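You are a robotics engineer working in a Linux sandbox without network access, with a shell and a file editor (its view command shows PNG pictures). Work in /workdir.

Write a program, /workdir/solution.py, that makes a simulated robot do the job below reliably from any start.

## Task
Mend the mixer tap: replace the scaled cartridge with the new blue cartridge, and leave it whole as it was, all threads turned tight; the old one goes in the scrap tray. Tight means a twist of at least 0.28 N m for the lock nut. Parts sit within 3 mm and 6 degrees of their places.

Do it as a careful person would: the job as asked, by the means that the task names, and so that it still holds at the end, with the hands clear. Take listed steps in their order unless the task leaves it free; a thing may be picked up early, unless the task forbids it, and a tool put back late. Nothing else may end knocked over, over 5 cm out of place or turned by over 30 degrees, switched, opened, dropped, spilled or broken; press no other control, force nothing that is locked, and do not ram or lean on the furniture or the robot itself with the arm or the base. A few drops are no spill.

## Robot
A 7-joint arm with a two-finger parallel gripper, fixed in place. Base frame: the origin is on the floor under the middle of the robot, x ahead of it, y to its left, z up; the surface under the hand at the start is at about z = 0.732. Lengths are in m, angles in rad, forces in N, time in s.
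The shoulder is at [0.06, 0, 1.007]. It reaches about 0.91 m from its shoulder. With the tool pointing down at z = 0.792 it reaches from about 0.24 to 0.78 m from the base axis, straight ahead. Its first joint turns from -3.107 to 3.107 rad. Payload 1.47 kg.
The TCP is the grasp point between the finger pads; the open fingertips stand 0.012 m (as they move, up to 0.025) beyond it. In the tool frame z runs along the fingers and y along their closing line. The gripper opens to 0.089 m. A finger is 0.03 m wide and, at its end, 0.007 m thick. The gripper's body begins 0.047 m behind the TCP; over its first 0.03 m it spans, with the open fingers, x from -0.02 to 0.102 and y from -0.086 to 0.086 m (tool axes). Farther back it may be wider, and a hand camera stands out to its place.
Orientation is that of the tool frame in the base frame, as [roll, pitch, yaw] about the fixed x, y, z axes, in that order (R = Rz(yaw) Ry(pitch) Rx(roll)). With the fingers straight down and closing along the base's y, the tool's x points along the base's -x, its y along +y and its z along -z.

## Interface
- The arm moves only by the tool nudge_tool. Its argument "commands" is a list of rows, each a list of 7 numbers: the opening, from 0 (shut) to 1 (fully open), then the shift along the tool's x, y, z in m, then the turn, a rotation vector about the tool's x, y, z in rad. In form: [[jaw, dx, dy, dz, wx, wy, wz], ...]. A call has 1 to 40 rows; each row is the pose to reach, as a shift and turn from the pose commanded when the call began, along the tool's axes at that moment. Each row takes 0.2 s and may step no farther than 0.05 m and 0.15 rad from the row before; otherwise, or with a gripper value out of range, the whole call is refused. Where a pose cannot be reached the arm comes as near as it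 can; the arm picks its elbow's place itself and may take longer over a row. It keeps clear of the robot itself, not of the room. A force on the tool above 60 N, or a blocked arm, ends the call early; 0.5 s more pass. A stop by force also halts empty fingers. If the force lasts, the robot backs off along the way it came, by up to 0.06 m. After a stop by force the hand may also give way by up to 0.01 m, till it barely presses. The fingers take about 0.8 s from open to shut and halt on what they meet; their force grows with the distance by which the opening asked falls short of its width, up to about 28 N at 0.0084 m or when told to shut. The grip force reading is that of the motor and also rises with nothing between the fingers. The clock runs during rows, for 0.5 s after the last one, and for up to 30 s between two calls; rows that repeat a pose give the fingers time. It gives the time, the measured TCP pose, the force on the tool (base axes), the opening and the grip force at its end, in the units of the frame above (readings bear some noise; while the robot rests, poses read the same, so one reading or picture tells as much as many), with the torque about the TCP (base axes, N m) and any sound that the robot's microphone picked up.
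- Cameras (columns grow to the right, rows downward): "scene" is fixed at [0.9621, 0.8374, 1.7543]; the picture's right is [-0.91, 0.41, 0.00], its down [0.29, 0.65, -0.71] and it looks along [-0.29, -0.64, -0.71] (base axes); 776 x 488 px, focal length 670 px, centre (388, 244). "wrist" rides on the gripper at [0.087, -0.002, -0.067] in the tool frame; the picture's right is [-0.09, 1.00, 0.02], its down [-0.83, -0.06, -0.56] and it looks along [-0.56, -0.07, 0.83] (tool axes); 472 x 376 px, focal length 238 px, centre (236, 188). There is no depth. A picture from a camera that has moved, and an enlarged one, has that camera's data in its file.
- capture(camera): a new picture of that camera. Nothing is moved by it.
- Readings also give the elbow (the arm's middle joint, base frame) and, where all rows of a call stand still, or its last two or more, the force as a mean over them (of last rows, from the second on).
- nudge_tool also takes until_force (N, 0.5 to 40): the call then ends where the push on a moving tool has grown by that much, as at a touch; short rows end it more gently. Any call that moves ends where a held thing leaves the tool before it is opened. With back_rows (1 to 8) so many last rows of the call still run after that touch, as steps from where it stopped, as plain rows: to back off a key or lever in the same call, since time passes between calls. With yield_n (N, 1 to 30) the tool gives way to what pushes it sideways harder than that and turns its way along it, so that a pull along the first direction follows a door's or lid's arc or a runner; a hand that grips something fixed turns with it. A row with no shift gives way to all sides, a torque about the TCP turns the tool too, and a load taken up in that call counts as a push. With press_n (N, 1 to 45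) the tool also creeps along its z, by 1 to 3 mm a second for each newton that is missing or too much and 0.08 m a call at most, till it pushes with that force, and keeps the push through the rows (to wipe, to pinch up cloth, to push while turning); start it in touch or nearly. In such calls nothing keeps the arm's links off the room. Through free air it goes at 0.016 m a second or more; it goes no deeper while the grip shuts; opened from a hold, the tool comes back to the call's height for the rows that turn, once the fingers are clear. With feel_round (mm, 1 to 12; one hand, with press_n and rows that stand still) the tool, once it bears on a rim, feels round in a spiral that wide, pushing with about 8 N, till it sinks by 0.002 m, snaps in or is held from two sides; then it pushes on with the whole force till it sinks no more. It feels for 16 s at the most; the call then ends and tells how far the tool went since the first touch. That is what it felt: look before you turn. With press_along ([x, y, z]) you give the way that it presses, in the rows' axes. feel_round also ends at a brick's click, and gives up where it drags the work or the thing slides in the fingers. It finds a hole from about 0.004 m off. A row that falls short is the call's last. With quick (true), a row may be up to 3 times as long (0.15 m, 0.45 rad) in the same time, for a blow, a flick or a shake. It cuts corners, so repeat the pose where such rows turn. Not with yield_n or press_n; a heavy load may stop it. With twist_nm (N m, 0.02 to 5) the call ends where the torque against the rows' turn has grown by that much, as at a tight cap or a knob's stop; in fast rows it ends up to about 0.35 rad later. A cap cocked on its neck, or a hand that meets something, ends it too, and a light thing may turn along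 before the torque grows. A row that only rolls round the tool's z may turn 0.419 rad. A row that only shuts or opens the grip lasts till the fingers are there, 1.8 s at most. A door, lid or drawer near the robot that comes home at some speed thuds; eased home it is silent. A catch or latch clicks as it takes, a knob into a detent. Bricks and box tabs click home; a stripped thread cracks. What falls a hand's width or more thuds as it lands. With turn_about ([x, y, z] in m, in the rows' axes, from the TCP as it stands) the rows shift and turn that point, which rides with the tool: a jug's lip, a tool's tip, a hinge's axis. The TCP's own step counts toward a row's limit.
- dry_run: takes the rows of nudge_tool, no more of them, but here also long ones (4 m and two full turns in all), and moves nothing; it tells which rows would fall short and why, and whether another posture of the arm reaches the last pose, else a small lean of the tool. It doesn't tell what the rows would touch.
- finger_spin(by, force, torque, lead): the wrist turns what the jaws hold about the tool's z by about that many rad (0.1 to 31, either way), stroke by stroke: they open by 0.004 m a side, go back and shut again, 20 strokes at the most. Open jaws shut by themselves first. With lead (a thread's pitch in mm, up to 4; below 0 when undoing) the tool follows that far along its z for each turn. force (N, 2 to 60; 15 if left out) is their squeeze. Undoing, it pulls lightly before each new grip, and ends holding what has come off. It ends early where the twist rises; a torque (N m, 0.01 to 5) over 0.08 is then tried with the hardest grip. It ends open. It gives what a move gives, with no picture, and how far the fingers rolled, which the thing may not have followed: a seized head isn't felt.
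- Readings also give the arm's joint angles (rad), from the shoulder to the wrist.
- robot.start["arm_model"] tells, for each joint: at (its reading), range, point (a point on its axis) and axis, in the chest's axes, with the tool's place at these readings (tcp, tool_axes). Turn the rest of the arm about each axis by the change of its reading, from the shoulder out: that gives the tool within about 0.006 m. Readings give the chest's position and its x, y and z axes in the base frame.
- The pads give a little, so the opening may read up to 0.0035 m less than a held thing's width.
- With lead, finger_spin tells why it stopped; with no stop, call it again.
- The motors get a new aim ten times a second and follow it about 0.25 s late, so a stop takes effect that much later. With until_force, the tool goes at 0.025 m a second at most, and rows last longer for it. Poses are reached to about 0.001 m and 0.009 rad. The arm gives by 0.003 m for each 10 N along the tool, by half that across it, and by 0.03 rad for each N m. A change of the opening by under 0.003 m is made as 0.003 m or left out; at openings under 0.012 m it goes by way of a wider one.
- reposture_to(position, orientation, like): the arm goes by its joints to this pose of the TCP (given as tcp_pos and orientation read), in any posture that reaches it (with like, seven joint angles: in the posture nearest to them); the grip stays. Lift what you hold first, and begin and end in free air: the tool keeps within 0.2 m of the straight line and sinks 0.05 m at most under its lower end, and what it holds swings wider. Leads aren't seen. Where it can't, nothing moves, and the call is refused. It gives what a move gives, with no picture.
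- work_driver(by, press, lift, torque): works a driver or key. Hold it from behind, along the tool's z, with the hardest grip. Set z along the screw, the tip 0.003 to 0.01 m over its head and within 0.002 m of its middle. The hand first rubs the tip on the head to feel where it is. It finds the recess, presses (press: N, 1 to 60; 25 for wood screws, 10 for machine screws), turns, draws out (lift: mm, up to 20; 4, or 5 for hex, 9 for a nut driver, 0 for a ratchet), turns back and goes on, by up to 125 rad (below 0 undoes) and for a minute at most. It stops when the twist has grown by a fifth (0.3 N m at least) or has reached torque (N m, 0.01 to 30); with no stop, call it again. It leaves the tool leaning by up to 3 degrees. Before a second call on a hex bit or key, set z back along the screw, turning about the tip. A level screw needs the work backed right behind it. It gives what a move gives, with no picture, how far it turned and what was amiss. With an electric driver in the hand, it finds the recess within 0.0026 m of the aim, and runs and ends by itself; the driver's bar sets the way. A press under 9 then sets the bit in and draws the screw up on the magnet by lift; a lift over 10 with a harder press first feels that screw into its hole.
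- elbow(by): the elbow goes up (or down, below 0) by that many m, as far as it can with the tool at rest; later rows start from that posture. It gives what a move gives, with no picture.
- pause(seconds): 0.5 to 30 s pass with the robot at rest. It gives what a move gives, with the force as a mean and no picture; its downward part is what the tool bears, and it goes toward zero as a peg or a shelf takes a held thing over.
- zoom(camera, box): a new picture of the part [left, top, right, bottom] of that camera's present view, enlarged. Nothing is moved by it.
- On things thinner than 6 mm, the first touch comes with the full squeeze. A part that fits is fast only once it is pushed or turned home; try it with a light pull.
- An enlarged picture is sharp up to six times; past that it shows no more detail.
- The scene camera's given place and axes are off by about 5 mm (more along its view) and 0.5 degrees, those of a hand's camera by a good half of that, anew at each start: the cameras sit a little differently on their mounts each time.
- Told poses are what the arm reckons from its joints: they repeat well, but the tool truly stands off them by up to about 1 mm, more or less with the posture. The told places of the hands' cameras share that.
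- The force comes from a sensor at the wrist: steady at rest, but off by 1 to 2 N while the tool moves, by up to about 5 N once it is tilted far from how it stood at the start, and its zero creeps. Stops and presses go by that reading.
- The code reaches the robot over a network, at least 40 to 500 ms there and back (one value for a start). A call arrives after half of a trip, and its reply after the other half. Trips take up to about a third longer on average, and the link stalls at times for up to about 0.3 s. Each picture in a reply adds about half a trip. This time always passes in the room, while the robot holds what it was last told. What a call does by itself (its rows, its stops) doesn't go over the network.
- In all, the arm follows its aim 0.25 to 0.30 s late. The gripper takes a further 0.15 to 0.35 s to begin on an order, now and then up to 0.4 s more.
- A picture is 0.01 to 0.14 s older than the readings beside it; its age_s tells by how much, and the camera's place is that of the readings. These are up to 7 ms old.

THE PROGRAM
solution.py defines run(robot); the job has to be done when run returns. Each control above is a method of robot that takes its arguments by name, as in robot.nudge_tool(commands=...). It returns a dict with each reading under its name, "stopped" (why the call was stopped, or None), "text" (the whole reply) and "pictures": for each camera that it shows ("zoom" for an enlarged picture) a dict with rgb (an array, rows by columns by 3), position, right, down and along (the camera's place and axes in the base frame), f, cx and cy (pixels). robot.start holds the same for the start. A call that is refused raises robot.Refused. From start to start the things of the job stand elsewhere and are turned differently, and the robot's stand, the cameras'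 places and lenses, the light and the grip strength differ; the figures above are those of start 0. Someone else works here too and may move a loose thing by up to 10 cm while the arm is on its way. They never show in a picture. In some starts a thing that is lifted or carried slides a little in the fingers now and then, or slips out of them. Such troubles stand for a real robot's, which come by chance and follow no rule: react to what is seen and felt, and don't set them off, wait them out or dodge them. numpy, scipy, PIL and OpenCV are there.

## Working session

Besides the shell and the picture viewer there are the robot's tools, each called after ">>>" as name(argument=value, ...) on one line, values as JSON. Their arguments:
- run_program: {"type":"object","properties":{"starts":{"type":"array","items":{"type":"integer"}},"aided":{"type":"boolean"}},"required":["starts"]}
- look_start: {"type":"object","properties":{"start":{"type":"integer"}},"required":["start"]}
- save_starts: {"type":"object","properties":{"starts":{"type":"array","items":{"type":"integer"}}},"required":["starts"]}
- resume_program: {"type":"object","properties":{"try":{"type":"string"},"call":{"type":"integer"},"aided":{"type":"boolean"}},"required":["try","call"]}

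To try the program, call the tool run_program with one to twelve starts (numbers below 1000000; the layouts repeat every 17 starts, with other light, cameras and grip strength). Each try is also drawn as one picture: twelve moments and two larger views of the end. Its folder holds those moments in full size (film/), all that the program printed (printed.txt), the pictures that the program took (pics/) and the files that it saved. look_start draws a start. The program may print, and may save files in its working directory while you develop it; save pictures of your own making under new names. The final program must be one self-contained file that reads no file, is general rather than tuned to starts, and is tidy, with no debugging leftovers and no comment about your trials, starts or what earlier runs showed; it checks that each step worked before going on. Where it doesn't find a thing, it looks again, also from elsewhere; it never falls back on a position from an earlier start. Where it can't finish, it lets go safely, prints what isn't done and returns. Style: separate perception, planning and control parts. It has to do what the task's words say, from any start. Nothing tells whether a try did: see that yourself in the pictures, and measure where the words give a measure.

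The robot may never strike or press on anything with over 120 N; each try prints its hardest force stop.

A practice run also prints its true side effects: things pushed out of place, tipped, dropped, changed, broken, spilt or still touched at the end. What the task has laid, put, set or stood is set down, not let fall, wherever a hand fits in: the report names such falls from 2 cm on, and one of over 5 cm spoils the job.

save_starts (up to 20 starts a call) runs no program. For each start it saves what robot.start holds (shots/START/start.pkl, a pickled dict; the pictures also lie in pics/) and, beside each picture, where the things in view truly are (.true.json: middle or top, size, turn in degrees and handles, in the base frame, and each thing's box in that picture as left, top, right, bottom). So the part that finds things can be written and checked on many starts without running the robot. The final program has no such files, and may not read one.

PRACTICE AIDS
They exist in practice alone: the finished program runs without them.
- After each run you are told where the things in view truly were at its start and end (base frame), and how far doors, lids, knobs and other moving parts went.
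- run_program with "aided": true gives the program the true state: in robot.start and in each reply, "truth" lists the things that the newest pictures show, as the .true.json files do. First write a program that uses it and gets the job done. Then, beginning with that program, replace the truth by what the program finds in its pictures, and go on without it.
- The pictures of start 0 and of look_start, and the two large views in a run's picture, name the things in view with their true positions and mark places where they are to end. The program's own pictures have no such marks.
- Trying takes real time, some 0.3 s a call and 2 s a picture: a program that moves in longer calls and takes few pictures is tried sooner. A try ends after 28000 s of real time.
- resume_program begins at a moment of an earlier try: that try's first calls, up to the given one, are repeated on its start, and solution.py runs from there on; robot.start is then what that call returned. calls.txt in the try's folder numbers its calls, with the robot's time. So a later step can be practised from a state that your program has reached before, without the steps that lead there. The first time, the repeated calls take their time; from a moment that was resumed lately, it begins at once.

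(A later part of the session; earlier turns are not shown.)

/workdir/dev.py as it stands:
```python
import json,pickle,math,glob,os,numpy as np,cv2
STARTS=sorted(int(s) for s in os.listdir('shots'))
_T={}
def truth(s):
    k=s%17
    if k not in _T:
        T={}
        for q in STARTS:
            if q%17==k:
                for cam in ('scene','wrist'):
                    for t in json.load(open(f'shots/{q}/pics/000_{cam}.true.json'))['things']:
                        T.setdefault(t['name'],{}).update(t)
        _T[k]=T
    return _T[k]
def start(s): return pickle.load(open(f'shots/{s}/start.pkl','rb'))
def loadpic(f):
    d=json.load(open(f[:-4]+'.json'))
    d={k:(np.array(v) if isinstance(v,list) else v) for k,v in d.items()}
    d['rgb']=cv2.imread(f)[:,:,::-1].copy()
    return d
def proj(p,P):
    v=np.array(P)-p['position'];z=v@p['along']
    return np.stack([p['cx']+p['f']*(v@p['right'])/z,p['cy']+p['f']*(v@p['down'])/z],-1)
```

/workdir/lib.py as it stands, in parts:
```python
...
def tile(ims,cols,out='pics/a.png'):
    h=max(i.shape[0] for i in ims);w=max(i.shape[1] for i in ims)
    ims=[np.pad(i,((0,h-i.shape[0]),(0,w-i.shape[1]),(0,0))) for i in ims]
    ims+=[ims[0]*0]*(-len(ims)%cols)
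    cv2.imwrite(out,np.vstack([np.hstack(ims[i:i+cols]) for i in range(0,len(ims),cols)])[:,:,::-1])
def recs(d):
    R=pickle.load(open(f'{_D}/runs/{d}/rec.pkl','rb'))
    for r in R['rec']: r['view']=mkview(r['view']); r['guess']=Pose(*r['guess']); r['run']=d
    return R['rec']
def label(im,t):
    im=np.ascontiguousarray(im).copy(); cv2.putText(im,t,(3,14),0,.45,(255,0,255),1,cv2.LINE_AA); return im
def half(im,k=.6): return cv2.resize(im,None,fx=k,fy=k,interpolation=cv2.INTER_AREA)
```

```bash
cd /workdir && cat src/d_arm.py
```

```text
# ----------------------------------------------------------------------------
# Control: the arm, the gripper and the cameras
# ----------------------------------------------------------------------------


class Arm:
    """Absolute moves on top of nudge_tool, whose rows count from the last aim."""

    def __init__(self, robot):
        self.robot = robot
        self.reply = robot.start
        self.jaw = 1.0
        self.aim, self.aim_axes = self.position, self.axes
        self.doubt = np.ones(2)
        self.force_zero, self.torque_zero = np.zeros(3), np.zeros(3)

    @property
    def position(self):
        return np.array(self.reply["tcp_pos"], float)

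    @property
    def axes(self):
        return Rotation.from_euler("xyz", self.reply["orientation"]).as_matrix()

    @property
    def pose(self):
        return Pose(self.position, self.axes)

    @property
    def lean(self):
        return math.asin(np.clip(self.aim_axes[2, 0], -1, 1))

    @property
    def yaw(self):
        """The aimed yaw, counted on through full turns as the wrist joint is."""
        by_joint = azimuth(self.aim) - self.reply["joint angles"][6]
        y = self.aim_axes[:, 1]
        return by_joint + wrap(math.atan2(y[0], -y[1]) - by_joint)

    @property
    def opening(self):
        return float(self.reply["grip_width"])

    @property
    def force(self):
        return np.array(self.reply["contact_force"], float) - self.force_zero

    @property
    def torque(self):
        return np.array(self.reply["wrist_torque"], float) - self.torque_zero

    def tare(self):
        self.force_zero = np.array(self.reply["contact_force"], float)
        self.torque_zero = np.array(self.reply["wrist_torque"], float)

    def run(self, poses, **stops):
        """One call through these poses; says whether it was stopped early."""
        rows = [[self.jaw, *(self.aim_axes.T @ (p - self.aim)),
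                 *Rotation.from_matrix(self.aim_axes.T @ axes).as_rotvec()] for p, axes in poses]
        self.reply = self.robot.nudge_tool(commands=np.array(rows).tolist(), **stops)
        cut_short = bool(self.reply["stopped"]) or "out of reach" in self.reply["text"]
        if "on the row's line" in self.reply["text"]:
            way = poses[-1][0] - self.aim
            self.aim = self.aim + way * ((self.position - self.aim) @ way) / (way @ way + 1e-12)
            self.doubt[0] += 0.3
        elif cut_short:
            self.aim, self.aim_axes, self.doubt = self.position, self.axes, np.ones(2) * 4
        else:
            self.doubt += [20 * np.linalg.norm(poses[-1][0] - self.aim) ** 2 + 0.02, 0.02]
            self.aim, self.aim_axes = poses[-1]
            if np.linalg.norm(self.force) < 2.0 and np.linalg.norm(self.torque) < 0.2:
                self.blend_in_reading()
        return cut_short

    def blend_in_reading(self):
        """Unloaded, the reading scatters round the aim: use it to correct the aim."""
        gain = self.doubt / (self.doubt + 1)
        self.aim = self.aim + gain[0] * (self.position - self.aim)
        self.aim_axes = turn(gain[1] * turn_between(self.aim_axes, self.axes)) @ self.aim_axes
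        self.doubt *= 1 - gain

    def follow(self, waypoints, step=0.035, turn_step=0.13, **stops):
        """Go through (position, axes) waypoints; says whether it was stopped early."""
        poses, here, axes = [], self.aim, self.aim_axes
        for goal, goal_axes in waypoints:
            swing = turn_between(axes, goal_axes)
            count = max(1, math.ceil(max(np.linalg.norm(goal - here) / step,
                                         np.linalg.norm(swing) / turn_step)))
            poses += [(here + (goal - here) * k / count, turn(swing * k / count) @ axes)
                      for k in range(1, count + 1)]
            here, axes = goal, goal_axes
        while poses:
            count = 1
            while (count < min(len(poses), 40)
                   and np.linalg.norm(turn_between(self.aim_axes, poses[count][1])) < 2.9):
                count += 1
            if self.run(poses[:count], **stops):
                return True
            poses = poses[count:]
        return False

    def move(self, position=None, axes=None, **options):
        position = self.aim if position is None else np.asarray(position, float)
        return self.follow([(position, self.aim_axes if axes is None else axes)], **options)

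    def sweep(self, position, yaw, lean=0.0, **options):
        """Move round the shoulder, turning the wrist the way that its joint allows."""
        start = np.array([radius(self.aim), azimuth(self.aim), self.aim[2], self.yaw, self.lean])
        end = np.array([radius(position), start[1] + wrap(azimuth(position) - start[1]),
                        position[2], yaw, lean])
        count = 1 + int(max(abs(end[1] - start[1]) / 0.15, abs(end[3] - start[3]) / 0.5))
        stages = np.linspace(start, end, count + 1)[1:]
        return self.follow([(polar(*s[:3]), tool_axes(*s[3:])) for s in stages], **options)

    def set_opening(self, opening):
        self.jaw = float(np.clip(opening / FULL_OPENING, 0, 1))
        self.run([(self.aim, self.aim_axes)] * 2)

    def close_in(self, position, axes=None):
        """Come down on a pose, taking out the error that shows shortly before it."""
        self.move(position + 0.006 * UP, axes, step=0.02)
        self.move(at_height(self.aim + position - self.position, position[2]))

    def feel_down(self, depth, force=3.0, step=0.002):
        """Go down by depth at most; says whether something was met."""
        return self.move(self.aim - depth * UP, step=step, until_force=force)

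    def slide(self, distance, force_limit, step=0.004):
        """Pull up or push down, giving way to the sides; true once that far or snapped home."""
        way, start, load = math.copysign(1, distance), self.position[2], self.force[2]
        outward = heading(azimuth(self.aim))
        for _ in range(25 + int(abs(distance) / step)):
            left = abs(distance) - way * (self.position[2] - start)
            if left < 0.0003:
                return True
            if -way * self.force[2] > force_limit:
                break
            # A growing upright load bends the arm outwards or inwards.
            side = 0.0003 * self.force - 0.00015 * np.clip(self.force[2] - load, -5, 5) * outward
            load = self.force[2]
            if self.move(self.aim + at_height(side, way * min(step, left + 0.002)), step=0.002):
                break
            if way < 0 and "snap" in self.reply["text"]:
                return True
        return False

    def relax(self):
        """Move the aim so that the hand neither pushes nor pulls on what it grips."""
        if abs(self.force[2]) > 3:
            self.move(self.position, step=0.006)
        for _ in range(3):
            if np.linalg.norm(self.force) < 1.8:
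                break
            self.move(self.aim + self.force * [0.0003, 0.0003, 0.0006], step=0.004)

    def screw(self, pivot, angle, pitch, turn_step, **stops):
        """Turn about an upright axis, rising with a right-hand thread."""
        stages = np.linspace(0, angle, 1 + math.ceil(abs(angle) / turn_step))[1:]
        return self.follow([(pivot + turn(a * UP) @ (self.aim - pivot) + a * pitch / math.tau * UP,
                             turn(a * UP) @ self.aim_axes) for a in stages], turn_step=0.4, **stops)

    def raise_elbow(self):
        try:
            self.reply = self.robot.elbow(by=0.3)
        except self.robot.Refused:
            pass


class Eyes:
    """Takes pictures, and knows how the hand camera sits on the tool."""

    def __init__(self, robot, arm):
        self.robot, self.arm = robot, arm
        self.wrist = View(robot.start["pictures"]["wrist"])
        self.scene = View(robot.start["pictures"]["scene"])
        self.mount_position = arm.axes.T @ (self.wrist.position - arm.position)
        self.mount_axes = arm.axes.T @ self.wrist.axes
        self.mount_error = np.zeros(6)

    def hand_view(self, picture):
        told = View(picture)
        axes = told.axes @ self.mount_axes.T
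        tool = (told.position - axes @ self.mount_position, axes)
        return View(picture, tool).correct(self.mount_error)

    def look(self):
        return self.hand_view(self.robot.capture(camera="wrist")["pictures"]["wrist"])

    def look_at(self, point, reach):
        """An enlarged hand picture of all that lies within reach of a point."""
        self.wrist.position = self.arm.position + self.arm.axes @ self.mount_position
        self.wrist.axes = self.arm.axes @ self.mount_axes
        box = zoom_box(self.wrist, point, reach)
        return self.hand_view(self.robot.zoom(camera="wrist", box=box)["pictures"]["zoom"])

    def overlook(self):
        return View(self.robot.capture(camera="scene")["pictures"]["scene"])

    def overlook_at(self, point, reach):
        box = zoom_box(self.scene, point, reach)
        return View(self.robot.zoom(camera="scene", box=box)["pictures"]["zoom"])


def zoom_box(view, point, reach):
    """A box of the picture's own proportions round a point, kept inside the picture."""
    size = np.array(view.rgb.shape[1::-1], float)
    share = np.clip(2 * view.f * reach / max(view.depth(point), 0.03) / size[1], 1 / 6, 1)
    corner = np.clip(view.project(point) - share * size / 2, 0, (1 - share) * size)
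    return [int(round(v)) for v in (*corner, *(corner + share * size))]
```

```bash
cd /workdir && cat src/e_job.py x_aided.py lib.py lg.py
```

```text
# ----------------------------------------------------------------------------
# The job
# ----------------------------------------------------------------------------

SURVEY_Z, SURVEY_LEAN = 1.07, 0.45
FINGER_GAP = 0.018      # the opening beyond a part's width, coming and going
STROKE = math.radians(300)


class Job:
    def __init__(self, robot):
        self.arm = Arm(robot)
        self.eyes = Eyes(robot, self.arm)
        self.held, self.in_hand = None, None
        self.bore_empty = False

    def level(self, height):
        """The point on the tap's axis at a nominal height over the board."""
        return self.tap.position + height * self.scale * UP

    def others(self, part):
        return [p for p in self.parts if p is not part and p.pose is not None]

    def tap_yaw(self):
        return azimuth(self.tap.position) + wrap(self.tap.yaw - azimuth(self.tap.position))

    # Getting to know the place

    def survey(self):
        arm, views = self.arm, []
        arm.move(at_height(arm.aim, max(arm.aim[2], SURVEY_Z)))
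        for offset in (-0.5, 0.5, 0.0):
            angle = azimuth(self.board.position) + offset
            reach = min(radius(self.board.position) - 0.06 - 0.1 * abs(offset), 0.62)
            arm.sweep(polar(reach, angle, SURVEY_Z), angle, SURVEY_LEAN)
            views.append(self.eyes.look())
        return views

    def measure_tap(self):
        arm, eyes = self.arm, self.eyes
        near = at_height(self.board.position - 0.035 * heading(azimuth(self.board.position)),
                         self.board.position[2] + HUB_TOP)
        view = eyes.look_at(near, 0.1)
        dots = find_dots(view, near, 0.13)
        if dots is None:
            raise Failure("the lever was not found")
        red, blue = view.on_level(dots, near[2])
        fit = np.r_[(red + blue) / 2, math.atan2(*(red - blue)[1::-1]) + math.pi / 2,
                    DOT_GAP, np.zeros(6)]
        sightings = [(view, dots)]
        for offset, above, back in ((-1.5, 0.085, 0), (-1.5, 0.035, 0), (0, 0.035, 0),
                                    (2.7, 0.035, 0), (1.5, 0.07, 0.06), (1.5, 0.035, 0)):
            yaw = azimuth(fit) + offset
            arm.sweep(fit[:3] + above * UP - back * heading(yaw), yaw)
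            view = eyes.look_at(fit[:3], 0.035)
            dots = find_dots(view, fit[:3], 0.04)
            if dots is not None:
                sightings.append((view, dots))
                fit = calibrate(sightings, fit)
                eyes.mount_error = fit[5:]
        hub_z = self.touch(fit[:3] + 0.008 * UP, 0.0, 0.02)
        fit = calibrate(sightings, fit, hub_z)
        eyes.mount_error, self.scale = fit[5:], fit[4] / DOT_GAP
        self.tap = Pose.upright(at_height(fit, hub_z - HUB_TOP * self.scale), fit[3])
        self.board.position[2] = self.tap.position[2]

    def touch(self, start, opening, depth):
        """The height at which the fingertips, coming down from start, meet something."""
        arm = self.arm
        arm.set_opening(opening)
        arm.close_in(start + finger_length(opening) * UP)
        arm.tare()
        if not arm.feel_down(depth):
            raise Failure("nothing was felt where a part should be")
        height = arm.position[2] - finger_length(opening)
        arm.move(arm.aim + 0.012 * UP)
        return height

    def prepare(self):
        self.board = find_board(self.eyes.scene)
        views = self.survey()
        self.arm.raise_elbow()
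        self.measure_tap()
        views = [view.correct(self.eyes.mount_error) for view in views]
        self.ground = TableMap(views, self.board)
        self.parts = make_parts(self.scale)
        self.lever, self.dome, self.nut, self.old, self.new = self.parts
        self.first_places(views)
        self.planner = Planner(self.ground, self.tap, self.scale, self.tray, self.new.pose.position)
        self.track_tap()

    # Moving about

    def clear_height(self):
        """A height of the TCP at which the hand and its load pass over the tap."""
        hang = 0.026 if self.held is None else max(0.026, self.in_hand.position[2])
        return self.level(RIM if self.bore_empty else HUB_TOP)[2] + hang + 0.02

    def travel(self, point, yaw, lean=0.0):
        """Up, round the shoulder on the outer of the two radii, and over a point."""
        arm, z = self.arm, self.clear_height()
        if np.linalg.norm((point - arm.aim)[:2]) < 0.01 and abs(yaw - arm.yaw) < 0.05:
            return
        if arm.aim[2] < z:
            arm.move(at_height(arm.aim, z))
        if radius(point) < radius(arm.aim) - 0.05:
            arm.sweep(polar(min(radius(arm.aim), 0.67), azimuth(point), z), yaw, lean)
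        elif radius(point) > radius(arm.aim) + 0.05:
            arm.move(polar(min(radius(point), 0.67), azimuth(arm.aim), z))
        arm.sweep(at_height(point, z), yaw, lean)

    def grip_point(self, part, foot, lean=0.0):
        """Where the TCP goes to grip a standing part."""
        tips = foot + (part.grip_height + 0.013 * math.sin(lean)) * UP
        return tips + finger_length(part.grip_width) * math.cos(lean) * UP

    def grip(self, part, pose):
        self.arm.tare()
        self.arm.set_opening(0)
        if abs(self.arm.opening - part.grip_width + 0.0015) > 0.004:
            raise Failure(f"the {part.name} was not gripped")
        self.held, self.in_hand = part, self.arm.pose.inverse() * pose
        part.pose = None

    def release(self):
        self.arm.set_opening(self.held.grip_width + FINGER_GAP)
        self.held = None

    def holding_pose(self, foot, yaw):
        """The tool's pose that stands the held part upright at foot, the tool near a yaw."""
        axes = tool_axes(yaw)
        axis = axes @ self.in_hand.axes[:, 2]
        axes = Rotation.align_vectors([UP], [axis])[0].as_matrix() @ axes
        if self.held is self.lever:
            axes = turn(wrap(yaw - Pose(foot, axes @ self.in_hand.axes).yaw) * UP) @ axes
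        return Pose(foot - axes @ self.in_hand.position, axes)

    def carry(self, foot, yaw):
        """Bring the held part to hang upright at foot."""
        tool = self.holding_pose(foot, yaw)
        self.travel(tool.position, yaw, math.asin(tool.axes[2, 0]))
        self.see_in_hand()
        tool = self.holding_pose(foot, yaw)
        self.arm.move(at_height(tool.position, self.arm.aim[2]), tool.axes)
        self.arm.close_in(tool.position)
        self.arm.tare()

    def set_down(self, spot, yaw):
        arm, part = self.arm, self.held
        self.carry(spot + 0.008 * UP, yaw)
        if not arm.feel_down(0.025):
            raise Failure(f"the {part.name} found no ground")
        part.pose = arm.pose * self.in_hand
        self.release()
        arm.move(arm.aim + (part.height + 0.02) * UP)
        self.find(part)

    def park(self):
        part = self.held
        self.set_down(*self.planner.parking_spot(part, self.tap, self.tray, self.others(part)))

    def pick_up(self, part):
        arm = self.arm
        for _ in range(4):
            expected = part.pose
            if part is self.lever:
                outward = azimuth(expected.position)
                yaw, lean = outward + wrap(expected.yaw - outward), 0.0
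            else:
                yaw, lean = self.planner.approach(self.grip_point(part, expected.position),
                                                  part.grip_width, self.tap, self.tray,
                                                  self.others(part))
            self.travel(expected.position, yaw, lean)
            arm.set_opening(part.grip_width + FINGER_GAP + 0.006)
            if np.linalg.norm(self.find(part).position - expected.position) > 0.01:
                continue
            above = part.height - part.grip_height + 0.015
            arm.close_in(self.grip_point(part, part.pose.position, lean) + above * UP)
            if np.linalg.norm(self.find(part).position - expected.position) > 0.01:
                continue
            goal = self.grip_point(part, part.pose.position, lean)
            arm.tare()
            if arm.move(arm.aim + goal - arm.position, step=0.004, until_force=4):
                continue
            expected = part.pose
            if np.linalg.norm(self.find(part).position - expected.position) > 0.003:
                continue
            self.grip(part, part.pose)
            arm.move(arm.aim + 0.03 * UP, step=0.01)
            self.see_in_hand()
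            return
        raise Failure(f"the {part.name} could not be picked up")

    # Taking the tap apart

    def reach_for(self, part, yaw, extra=0.0):
        """Put the open fingers round a part that sits in the tap."""
        seat = self.tap.position + part.seat * UP
        goal = self.grip_point(part, seat) + extra * UP
        self.travel(goal, yaw)
        self.arm.set_opening(part.grip_width + FINGER_GAP)
        self.arm.close_in(goal)
        return Pose.upright(seat + extra * UP, self.tap.yaw)

    def pull_off(self, part, way):
        self.grip(part, self.reach_for(part, self.tap_yaw()))
        self.see_in_hand()
        if not self.arm.slide(way, 40):
            raise Failure(f"the {part.name} did not come off")
        self.arm.relax()
        self.arm.move(at_height(self.arm.aim, self.clear_height()), step=0.015)
        self.see_in_hand()

    def unscrew_nut(self):
        arm, outward = self.arm, azimuth(self.tap.position)
        for _ in range(8):
            self.grip_nut(outward - STROKE / 2, 0.0005)
            arm.screw(self.tap.position, 0.4, PITCH, 0.05)
            arm.screw(self.tap.position, STROKE - 0.4, PITCH, 0.3)
            arm.relax()
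            if arm.slide(0.004, 3.5):
                self.in_hand.position[2] -= 0.004
                arm.move(at_height(arm.aim, self.clear_height()), step=0.008)
                self.see_in_hand()
                return
            arm.relax()
            self.release()
        raise Failure("the lock nut did not come off")

    def grip_nut(self, yaw, extra):
        arm, nut = self.arm, self.nut
        seat = self.tap.position + (nut.seat + extra) * UP
        goal = self.grip_point(nut, seat)
        if np.linalg.norm((goal - arm.aim)[:2]) > 0.01:
            self.travel(goal, yaw)
        arm.set_opening(nut.grip_width + FINGER_GAP)
        arm.move(goal + 0.006 * UP)
        arm.screw(self.tap.position, yaw - arm.yaw, 0.0, 0.39)
        arm.close_in(goal, tool_axes(yaw))
        self.grip(nut, Pose.upright(seat))
        arm.relax()

    def scrap_old_cartridge(self):
        yaw, lean = self.planner.approach(self.tray + 0.075 * UP, self.old.grip_width, self.tap,
                                          None, self.others(self.old))
        self.travel(self.tray - 0.03 * heading(yaw), yaw)
        self.find_tray()
        self.set_down(self.tray, yaw)

    # Putting it together

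    def press_home(self, top, opening):
        """Press on the top of a part with the fingertips; gives how high it then stands."""
        arm = self.arm
        height = self.touch(top + 0.012 * UP, opening, 0.02)
        arm.move(arm.aim - 0.012 * UP)
        arm.slide(top[2] - height - 0.004, 30)
        arm.move(at_height(top, arm.position[2] + 0.006), step=0.008)
        return self.touch(top + 0.004 * UP, opening, 0.012) - top[2]

    def insert_cartridge(self):
        arm, part = self.arm, self.new
        yaw = azimuth(self.tap.position) if arm.lean > 0.1 else self.tap_yaw()
        self.carry(self.level(RIM) + 0.004 * UP, yaw)
        arm.feel_down(0.016)
        foot = (arm.pose * self.in_hand).position[2]
        self.note("cartridge contact", foot - self.level(RIM)[2])
        arm.slide(self.level(RIM)[2] - part.grip_height + 0.004 - foot, 38)
        arm.relax()
        self.note("cartridge in", (arm.pose * self.in_hand).position - self.level(RIM))
        self.release()
        self.bore_empty = False
        arm.move(at_height(arm.aim, self.clear_height()))
        self.track_tap()
        arm.sweep(at_height(self.tap.position, self.clear_height()), self.tap_yaw())
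        self.note("stem", self.press_home(self.tap.position + (part.seat + part.height) * UP, 0.0))

    def screw_on_nut(self):
        arm, outward = self.arm, azimuth(self.tap.position)
        self.carry(self.level(0.141), outward + STROKE / 2)
        arm.feel_down(0.03)
        self.note("nut contact", (arm.pose * self.in_hand).position - self.level(RIM))
        arm.move(arm.aim - 0.002 * UP)
        for stroke in range(7):
            if stroke:
                self.grip_nut(outward + STROKE / 2, 0.0015)
            if arm.screw(self.tap.position, -STROKE, PITCH, 0.25 if stroke < 2 else 0.08, twist_nm=0.25):
                break
            self.release()
        else:
            raise Failure("the lock nut did not tighten")
        self.note("turns", (stroke * STROKE + outward + STROKE / 2 - arm.yaw) / math.tau)
        if arm.yaw < outward - STROKE / 2 + 0.3:
            self.release()
            self.grip_nut(outward, 0.0)
        arm.relax()
        for _ in range(12):
            arm.screw(self.tap.position, -0.035, 0.0, 0.035)
            self.note("twist", arm.torque[2], arm.opening)
            if arm.torque[2] > 0.5:
                break
        self.release()
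        arm.move(at_height(self.tap.position, self.level(0.145)[2] + 0.025))
        self.note("nut top", self.touch(self.level(0.141), 0.031 * self.scale, 0.015) - self.level(0.134)[2])

    def push_on(self, part, above, opening):
        arm = self.arm
        seat = self.tap.position + part.seat * UP
        self.carry(seat + above * UP, self.tap_yaw())
        arm.feel_down(above + 0.002)
        foot = (arm.pose * self.in_hand).position[2]
        self.note(part.name + " contact", foot - seat[2])
        arm.slide(seat[2] - foot - 0.001, 21, step=0.003)
        snapped = "snap" in arm.reply["text"]
        arm.relax()
        self.release()
        arm.move(at_height(self.tap.position, seat[2] + part.height + 0.04))
        top = seat + part.height * UP
        if snapped:
            self.note(part.name + " top (snapped)", self.touch(top + 0.005 * UP, opening, 0.012) - top[2])
        else:
            self.note(part.name + " top", self.press_home(top, opening))

    def run(self):
        self.prepare()
        self.pull_off(self.lever, 0.02)
        self.park()
        self.track_tap()
        self.pull_off(self.dome, 0.016)
        self.park()
        self.track_tap()
        self.unscrew_nut()
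        self.park()
        self.track_tap()
        self.bore_empty = True
        self.pull_off(self.old, 0.049 * self.scale)
        self.scrap_old_cartridge()
        self.track_tap()
        self.pick_up(self.new)
        self.insert_cartridge()
        self.track_tap()
        self.pick_up(self.nut)
        self.screw_on_nut()
        self.track_tap()
        self.pick_up(self.dome)
        self.push_on(self.dome, 0.025, 0.022 * self.scale)
        self.track_tap()
        self.pick_up(self.lever)
        self.push_on(self.lever, 0.021, 0.0)
        self.track_tap()

import os,pickle
from dev import *
_D=os.path.dirname(os.path.abspath(__file__))
for _f in open(_D+'/src/order.txt').read().split():
    exec(compile(open(f'{_D}/src/{_f}').read(),_f,'exec'))
np.set_printoptions(precision=4,suppress=True,linewidth=200)
def mkview(d):
    v=View.__new__(View); v.__dict__.update(d)
    if v.rgb.ndim<3: v.rgb=cv2.imdecode(v.rgb,1)
    return v
def tile(ims,cols,out='pics/a.png'):
    h=max(i.shape[0] for i in ims);w=max(i.shape[1] for i in ims)
    ims=[np.pad(i,((0,h-i.shape[0]),(0,w-i.shape[1]),(0,0))) for i in ims]
    ims+=[ims[0]*0]*(-len(ims)%cols)
    cv2.imwrite(out,np.vstack([np.hstack(ims[i:i+cols]) for i in range(0,len(ims),cols)])[:,:,::-1])
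def recs(d):
    R=pickle.load(open(f'{_D}/runs/{d}/rec.pkl','rb'))
    for r in R['rec']: r['view']=mkview(r['view']); r['guess']=Pose(*r['guess']); r['run']=d
    return R['rec']
def label(im,t):
    im=np.ascontiguousarray(im).copy(); cv2.putText(im,t,(3,14),0,.45,(255,0,255),1,cv2.LINE_AA); return im
def half(im,k=.6): return cv2.resize(im,None,fx=k,fy=k,interpolation=cv2.INTER_AREA)
import sys,re
d,a,b=sys.argv[1],int(sys.argv[2]),int(sys.argv[3]); thr=float(sys.argv[4]) if len(sys.argv)>4 else 0
for l in open(f'runs/{d}/log.txt'):
    n=int(l.split()[1] if l[0]=='#' else l.split()[0])
    if not a<=n<=b: continue
    if l[0]=='#':
        if not thr: print(l.strip())
        continue
    m=re.match(r'(\d+) (\w+) (\S+) t (\S+) p (.*) F (.*) T (.*) w (\S+) e (\S+) ?(.*)',l)
    if m[5]=='None': continue
    p,F,T=eval(m[5]),eval(m[6]),eval(m[7])
    if max(map(abs,F))<thr and 'heard' not in l and 'reach' not in m[10]: continue
    print(n,'<'.join(m[3].split('<')[:2]),*[f'{x*1000:.1f}' for x in p],'F',*[round(x) for x in F],'Tz',T[2],'w',round(float(m[8])*1000,1),m[10].replace('the force on the tool changed by as much as was asked','force')[:40] if 'mean force' not in m[10][:12] else '')cat: x_aided.py: No such file or directory
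```

```bash
cd /workdir && cat src/x_aided.py src/x_t.py dev.py; ls runs | tail -30; nproc; free -g; df -h /workdir | tail -1; du -sh runs shots
```

```text
import pickle, traceback
np.set_printoptions(precision=4,suppress=True,linewidth=200)
NAMES={'lever':'tap lever','dome':'cover dome','nut':'lock nut','old cartridge':'scaled cartridge','new cartridge':'blue cartridge'}
class Spy:
    def __init__(s,robot):
        s.r=robot; s.start=robot.start; s.Refused=robot.Refused; s.truth={}; s.log=open('log.txt','w'); s.n=0; s.take(robot.start)
    def take(s,rep):
        for t in rep.get('truth') or []: s.truth.setdefault(t['name'],{}).update(t,n=s.n)
    def __getattr__(s,name):
        def call(**kw):
            rep=getattr(s.r,name)(**kw); s.n+=1
            if name in('capture','zoom'): s.take(rep)
            import sys
            f=sys._getframe(1); st=[]
            while f and f.f_code.co_name!='<module>':
                if f.f_code.co_name not in('run','follow','move'): st.append(f.f_code.co_name)
                f=f.f_back
            skip=('t','tcp_pos','orientation','contact_force','wrist_torque','grip_width','gripper_force','joint angles','elbow','chest position','chest axes',"joints allow a turn about the tool's z of",'truth')
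            ex=' | '.join(l[:110] for l in rep['text'].split('\n') if l.split(':')[0] not in skip) if name not in('capture','zoom') else ''
            print(s.n,name[:5],'<'.join(st[:4]),'t',rep.get('t'),'p',rep.get('tcp_pos'),'F',rep.get('contact_force'),'T',rep.get('wrist_torque'),'w',rep.get('grip_width'),'e',(rep.get('elbow') or [0,0,0])[2],ex,file=s.log,flush=True)
            return rep
        return call
class Aided(Job):
    def __init__(s,robot):
        s.spy=Spy(robot); s.rec=[]; super().__init__(s.spy)
    def note(s,*a): print('#',s.spy.n,*[np.round(x,4) if not isinstance(x,str) else x for x in a],file=s.spy.log,flush=True)
    def keep(s,kind,name,view,guess):
        s.rec.append(dict(kind=kind,name=name,view=dict(view.__dict__,rgb=cv2.imencode('.png',view.rgb)[1]),guess=(guess.position,guess.axes),truth={k:dict(v) for k,v in s.spy.truth.items()},n=s.spy.n,scale=s.scale,opening=s.arm.opening,zb=s.tap.position[2],tap=(s.tap.position,s.tap.axes)))
    def true_pose(s,part):
        t=s.spy.truth.get(NAMES[part.name])
        if t is None or t['n']!=s.spy.n: s.note('no truth',part.name); return None
        c=np.array(t['centre']); yaw=math.radians(t['yaw']+270)
        if t['tilt']>1: s.note('tilt',part.name,t['tilt'])
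        if part is s.lever: return Pose.upright(c-s.scale*(0.0355*heading(yaw)+.013*UP),yaw)
        return Pose.upright(c-part.height/2*UP)
    def first_places(s,views):
        s.surveys=[dict(v.__dict__) for v in views]
        s.tray=np.array(s.spy.truth['scrap tray']['top']); s.new.pose=Pose.upright(at_height(s.spy.truth['blue cartridge']['centre'],s.tap.position[2]))
    def find(s,part):
        far=s.arm.aim[2]-part.pose.position[2]>part.height+.09
        v=s.eyes.look_at(part.pose.apply(part.height/2*UP),.13 if far else .03+part.height/2.5); s.keep('ground',part.name,v,part.pose)
        p=s.true_pose(part)
        if p is not None and np.linalg.norm(p.position-part.pose.position)>.0018: s.note('MOVED',part.name,p.position-part.pose.position); part.pose=p
        return part.pose
    def see_in_hand(s):
        part=s.held
        if s.arm.opening<part.grip_width-.008: raise Failure('lost '+part.name)
        g=s.arm.pose*s.in_hand; v=s.eyes.look_at(g.apply(part.height/2*UP),.03+part.height/3); s.keep('hand',part.name,v,g)
        p=s.true_pose(part)
        if p is not None and np.linalg.norm(p.position-g.position)>.0015: s.note('SLID',part.name,s.arm.axes.T@(p.position-g.position)); s.in_hand=s.arm.pose.inverse()*Pose(p.position,g.axes)
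    def track_tap(s):
        yaw=s.tap_yaw(); over=at_height(s.tap.position-.05*heading(yaw),s.level(HUB_TOP)[2]+.046)
        s.travel(over,yaw); s.arm.move(over); s.arm.set_opening(.089)
        v=s.eyes.look(); s.keep('tap','tap',v,s.tap)
        t=s.spy.truth['mixer tap']; y=math.radians(t['yaw']+270); c=at_height(np.array(t['centre'])-.0332*s.scale*heading(y),s.tap.position[2])
        s.note('tap',c-s.tap.position,math.degrees(wrap(y-s.tap.yaw)))
        if np.linalg.norm(c-s.tap.position)>.0016: s.tap=Pose.upright(c,y)
        v=s.eyes.look_at(s.level(.14),.045); s.keep('top','tap',v,s.tap)
    def find_tray(s):
        v=s.eyes.look_at(s.tray,.15); s.keep('tray','tray',v,Pose.upright(s.tray))
        t=np.array(s.spy.truth['scrap tray']['top'])
        if np.linalg.norm(t-s.tray)>.002: s.note('MOVED tray',t-s.tray)
        s.tray=t
def run(robot):
    j=Aided(robot)
    try: j.run(); print('done')
    except Failure as e: print('FAIL',e)
    except Exception: print(traceback.format_exc()[-600:])
    finally: pickle.dump(dict(rec=j.rec,surveys=getattr(j,'surveys',None),board=(j.board.position,j.board.axes)),open('rec.pkl','wb'))
def run(robot):
    arm=Arm(robot); arm.aim_axes=tool_axes(arm.yaw)
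    def show(t):
        print(t,np.round(arm.position*1000,1),round(math.degrees(arm.yaw)),np.round(arm.force),np.round(arm.torque,2),arm.opening,arm.reply['stopped'] or '',*[l for l in arm.reply['text'].split('\n') if 'heard' in l],end=' ')
        T={t['name']:t for t in robot.capture(camera='wrist')['truth']}
        print([(T[k]['centre'][2],T[k]['yaw'],T[k]['tilt']) for k in('mixer tap','blue cartridge') if k in T]); return T
    T=show('s'); c=np.array(T['blue cartridge']['centre']); zb=.736; s=1.01
    g=at_height(c,zb+.123*s+.025); yaw=arm.yaw; R=tool_axes(yaw)
    def regrip():
        arm.set_opening(.045); arm.move(g+.01*UP,R); arm.close_in(g,R); arm.tare(); arm.set_opening(0); arm.relax()
    arm.move(at_height(g,arm.aim[2])); regrip()
    arm.move(arm.aim+.003*UP,step=.002); show('pull')
    for k in range(2):
        arm.screw(g,(-1)**k*-0.5,0,0.1); show('tw')
    for name,ax,amp in (('rockx',R[:,0],.02),('rockx',R[:,0],.04),('rocky',R[:,1],.03)):
        regrip(); arm.move(arm.aim+.004*UP,step=.002)
        piv=at_height(arm.aim,zb+.09); p0,R0=arm.aim,arm.aim_axes
        def ps(a): return (piv+turn(a*ax)@(p0-piv),turn(a*ax)@R0)
        arm.run([ps(amp)]*2); show(name+'+')
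        arm.run([ps(a) for a in (-amp,-amp,amp,amp)*9]+[ps(0)]); show(name)
import json,pickle,math,glob,os,numpy as np,cv2
STARTS=sorted(int(s) for s in os.listdir('shots'))
_T={}
def truth(s):
    k=s%17
    if k not in _T:
        T={}
        for q in STARTS:
            if q%17==k:
                for cam in ('scene','wrist'):
                    for t in json.load(open(f'shots/{q}/pics/000_{cam}.true.json'))['things']:
                        T.setdefault(t['name'],{}).update(t)
        _T[k]=T
    return _T[k]
def start(s): return pickle.load(open(f'shots/{s}/start.pkl','rb'))
def loadpic(f):
    d=json.load(open(f[:-4]+'.json'))
    d={k:(np.array(v) if isinstance(v,list) else v) for k,v in d.items()}
    d['rgb']=cv2.imread(f)[:,:,::-1].copy()
    return d
def proj(p,P):
    v=np.array(P)-p['position'];z=v@p['along']
    return np.stack([p['cx']+p['f']*(v@p['right'])/z,p['cy']+p['f']*(v@p['down'])/z],-1)
011_start0
012_start0
013_start0
014_start0
015_start0
016_start0
017_start0
018_start0
019_start0
022_start0
022_start1
022_start13
022_start2
022_start4
022_start9
023_start0
023_start9
024_start200
024_start201
024_start202
024_start203
024_start205
024_start207
024_start208
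024_start209
024_start210
024_start211
024_start212
025_start207
026_start201
2
               total        used        free      shared  buff/cache   available
Mem:               3           0           3           0           0           3
Swap:              0           0           0
/dev/vda        252G  2.1G   80G   3% /
505M	runs
139M	shots
```

View /workdir/start0/pics/000_scene.png

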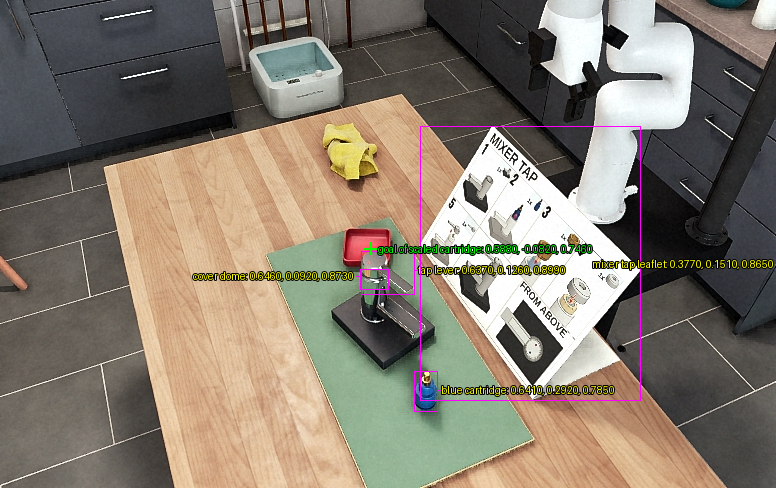

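```bash
cd /workdir && cat > t7.py <<'E'
from lib import *
import sys
R=recs(sys.argv[1])
print([(i,r['kind'],r['name']) for i,r in enumerate(R)])
kinds=sys.argv[2].split(',')
ims=[label(half(r['view'].rgb,float(sys.argv[3])),f"{i} {r['kind']} {r['name']}") for i,r in enumerate(R) if r['kind'] in kinds]
print(R[0]['view'].rgb.shape,R[1]['view'].rgb.shape)
tile(ims,int(sys.argv[4]))
E
python3 t7.py 024_start201 ground 0.6 5
```

```text
[(0, 'tap', 'tap'), (1, 'top', 'tap'), (2, 'hand', 'lever'), (3, 'hand', 'lever'), (4, 'hand', 'lever'), (5, 'ground', 'lever'), (6, 'tap', 'tap'), (7, 'top', 'tap'), (8, 'hand', 'dome'), (9, 'hand', 'dome'), (10, 'hand', 'dome'), (11, 'ground', 'dome'), (12, 'tap', 'tap'), (13, 'top', 'tap'), (14, 'hand', 'nut'), (15, 'hand', 'nut'), (16, 'ground', 'nut'), (17, 'tap', 'tap'), (18, 'top', 'tap'), (19, 'hand', 'old cartridge'), (20, 'hand', 'old cartridge'), (21, 'tray', 'tray'), (22, 'hand', 'old cartridge'), (23, 'ground', 'old cartridge'), (24, 'tap', 'tap'), (25, 'top', 'tap'), (26, 'ground', 'new cartridge'), (27, 'ground', 'new cartridge'), (28, 'ground', 'new cartridge'), (29, 'hand', 'new cartridge'), (30, 'hand', 'new cartridge'), (31, 'tap', 'tap'), (32, 'top', 'tap'), (33, 'tap', 'tap'), (34, 'top', 'tap'), (35, 'ground', 'nut'), (36, 'ground', 'nut'), (37, 'ground', 'nut'), (38, 'hand', 'nut'), (39, 'hand', 'nut'), (40, 'tap', 'tap'), (41, 'top', 'tap'), (42, 'ground', 'dome'), (43, 'ground', 'dome'), (44, 'ground', 'dome'), (45, 'hand', 'dome'), (46, 'hand', 'dome'), (47, 'tap', 'tap'), (48, 'top', 'tap'), (49, 'ground', 'lever'), (50, 'ground', 'lever'), (51, 'ground', 'lever'), (52, 'hand', 'lever'), (53, 'hand', 'lever'), (54, 'tap', 'tap'), (55, 'top', 'tap')]
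(376, 472, 3) (376, 472, 3)
```

View /workdir/pics/a.png

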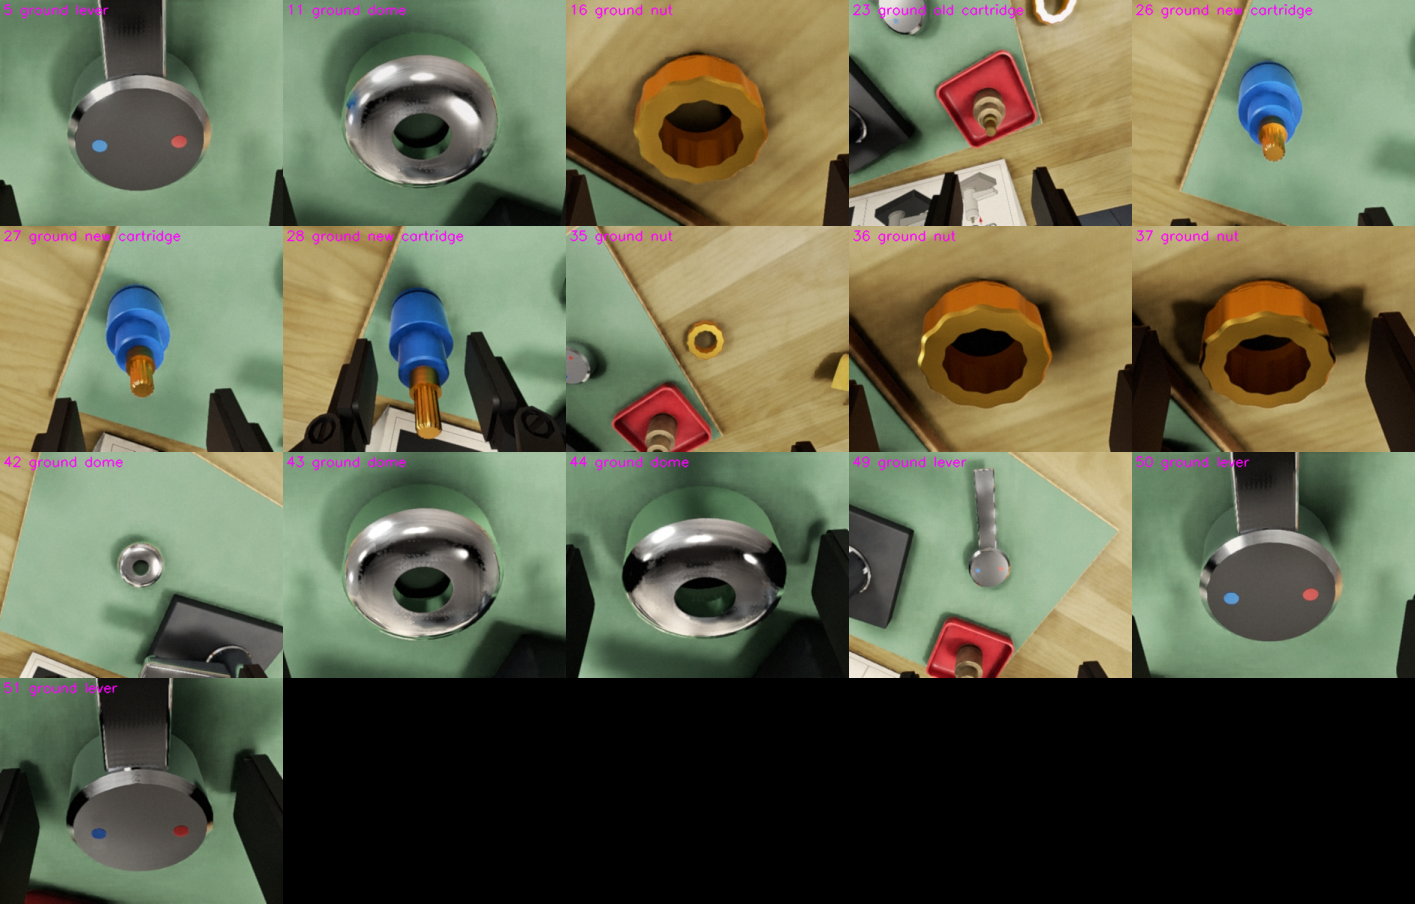

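```bash
cd /workdir && python3 t7.py 024_start201 hand 0.6 5 >/dev/null && cp pics/a.png pics/b.png && python3 t7.py 024_start201 tap,top 0.6 5 > /dev/null
```

```text
(no output)
```

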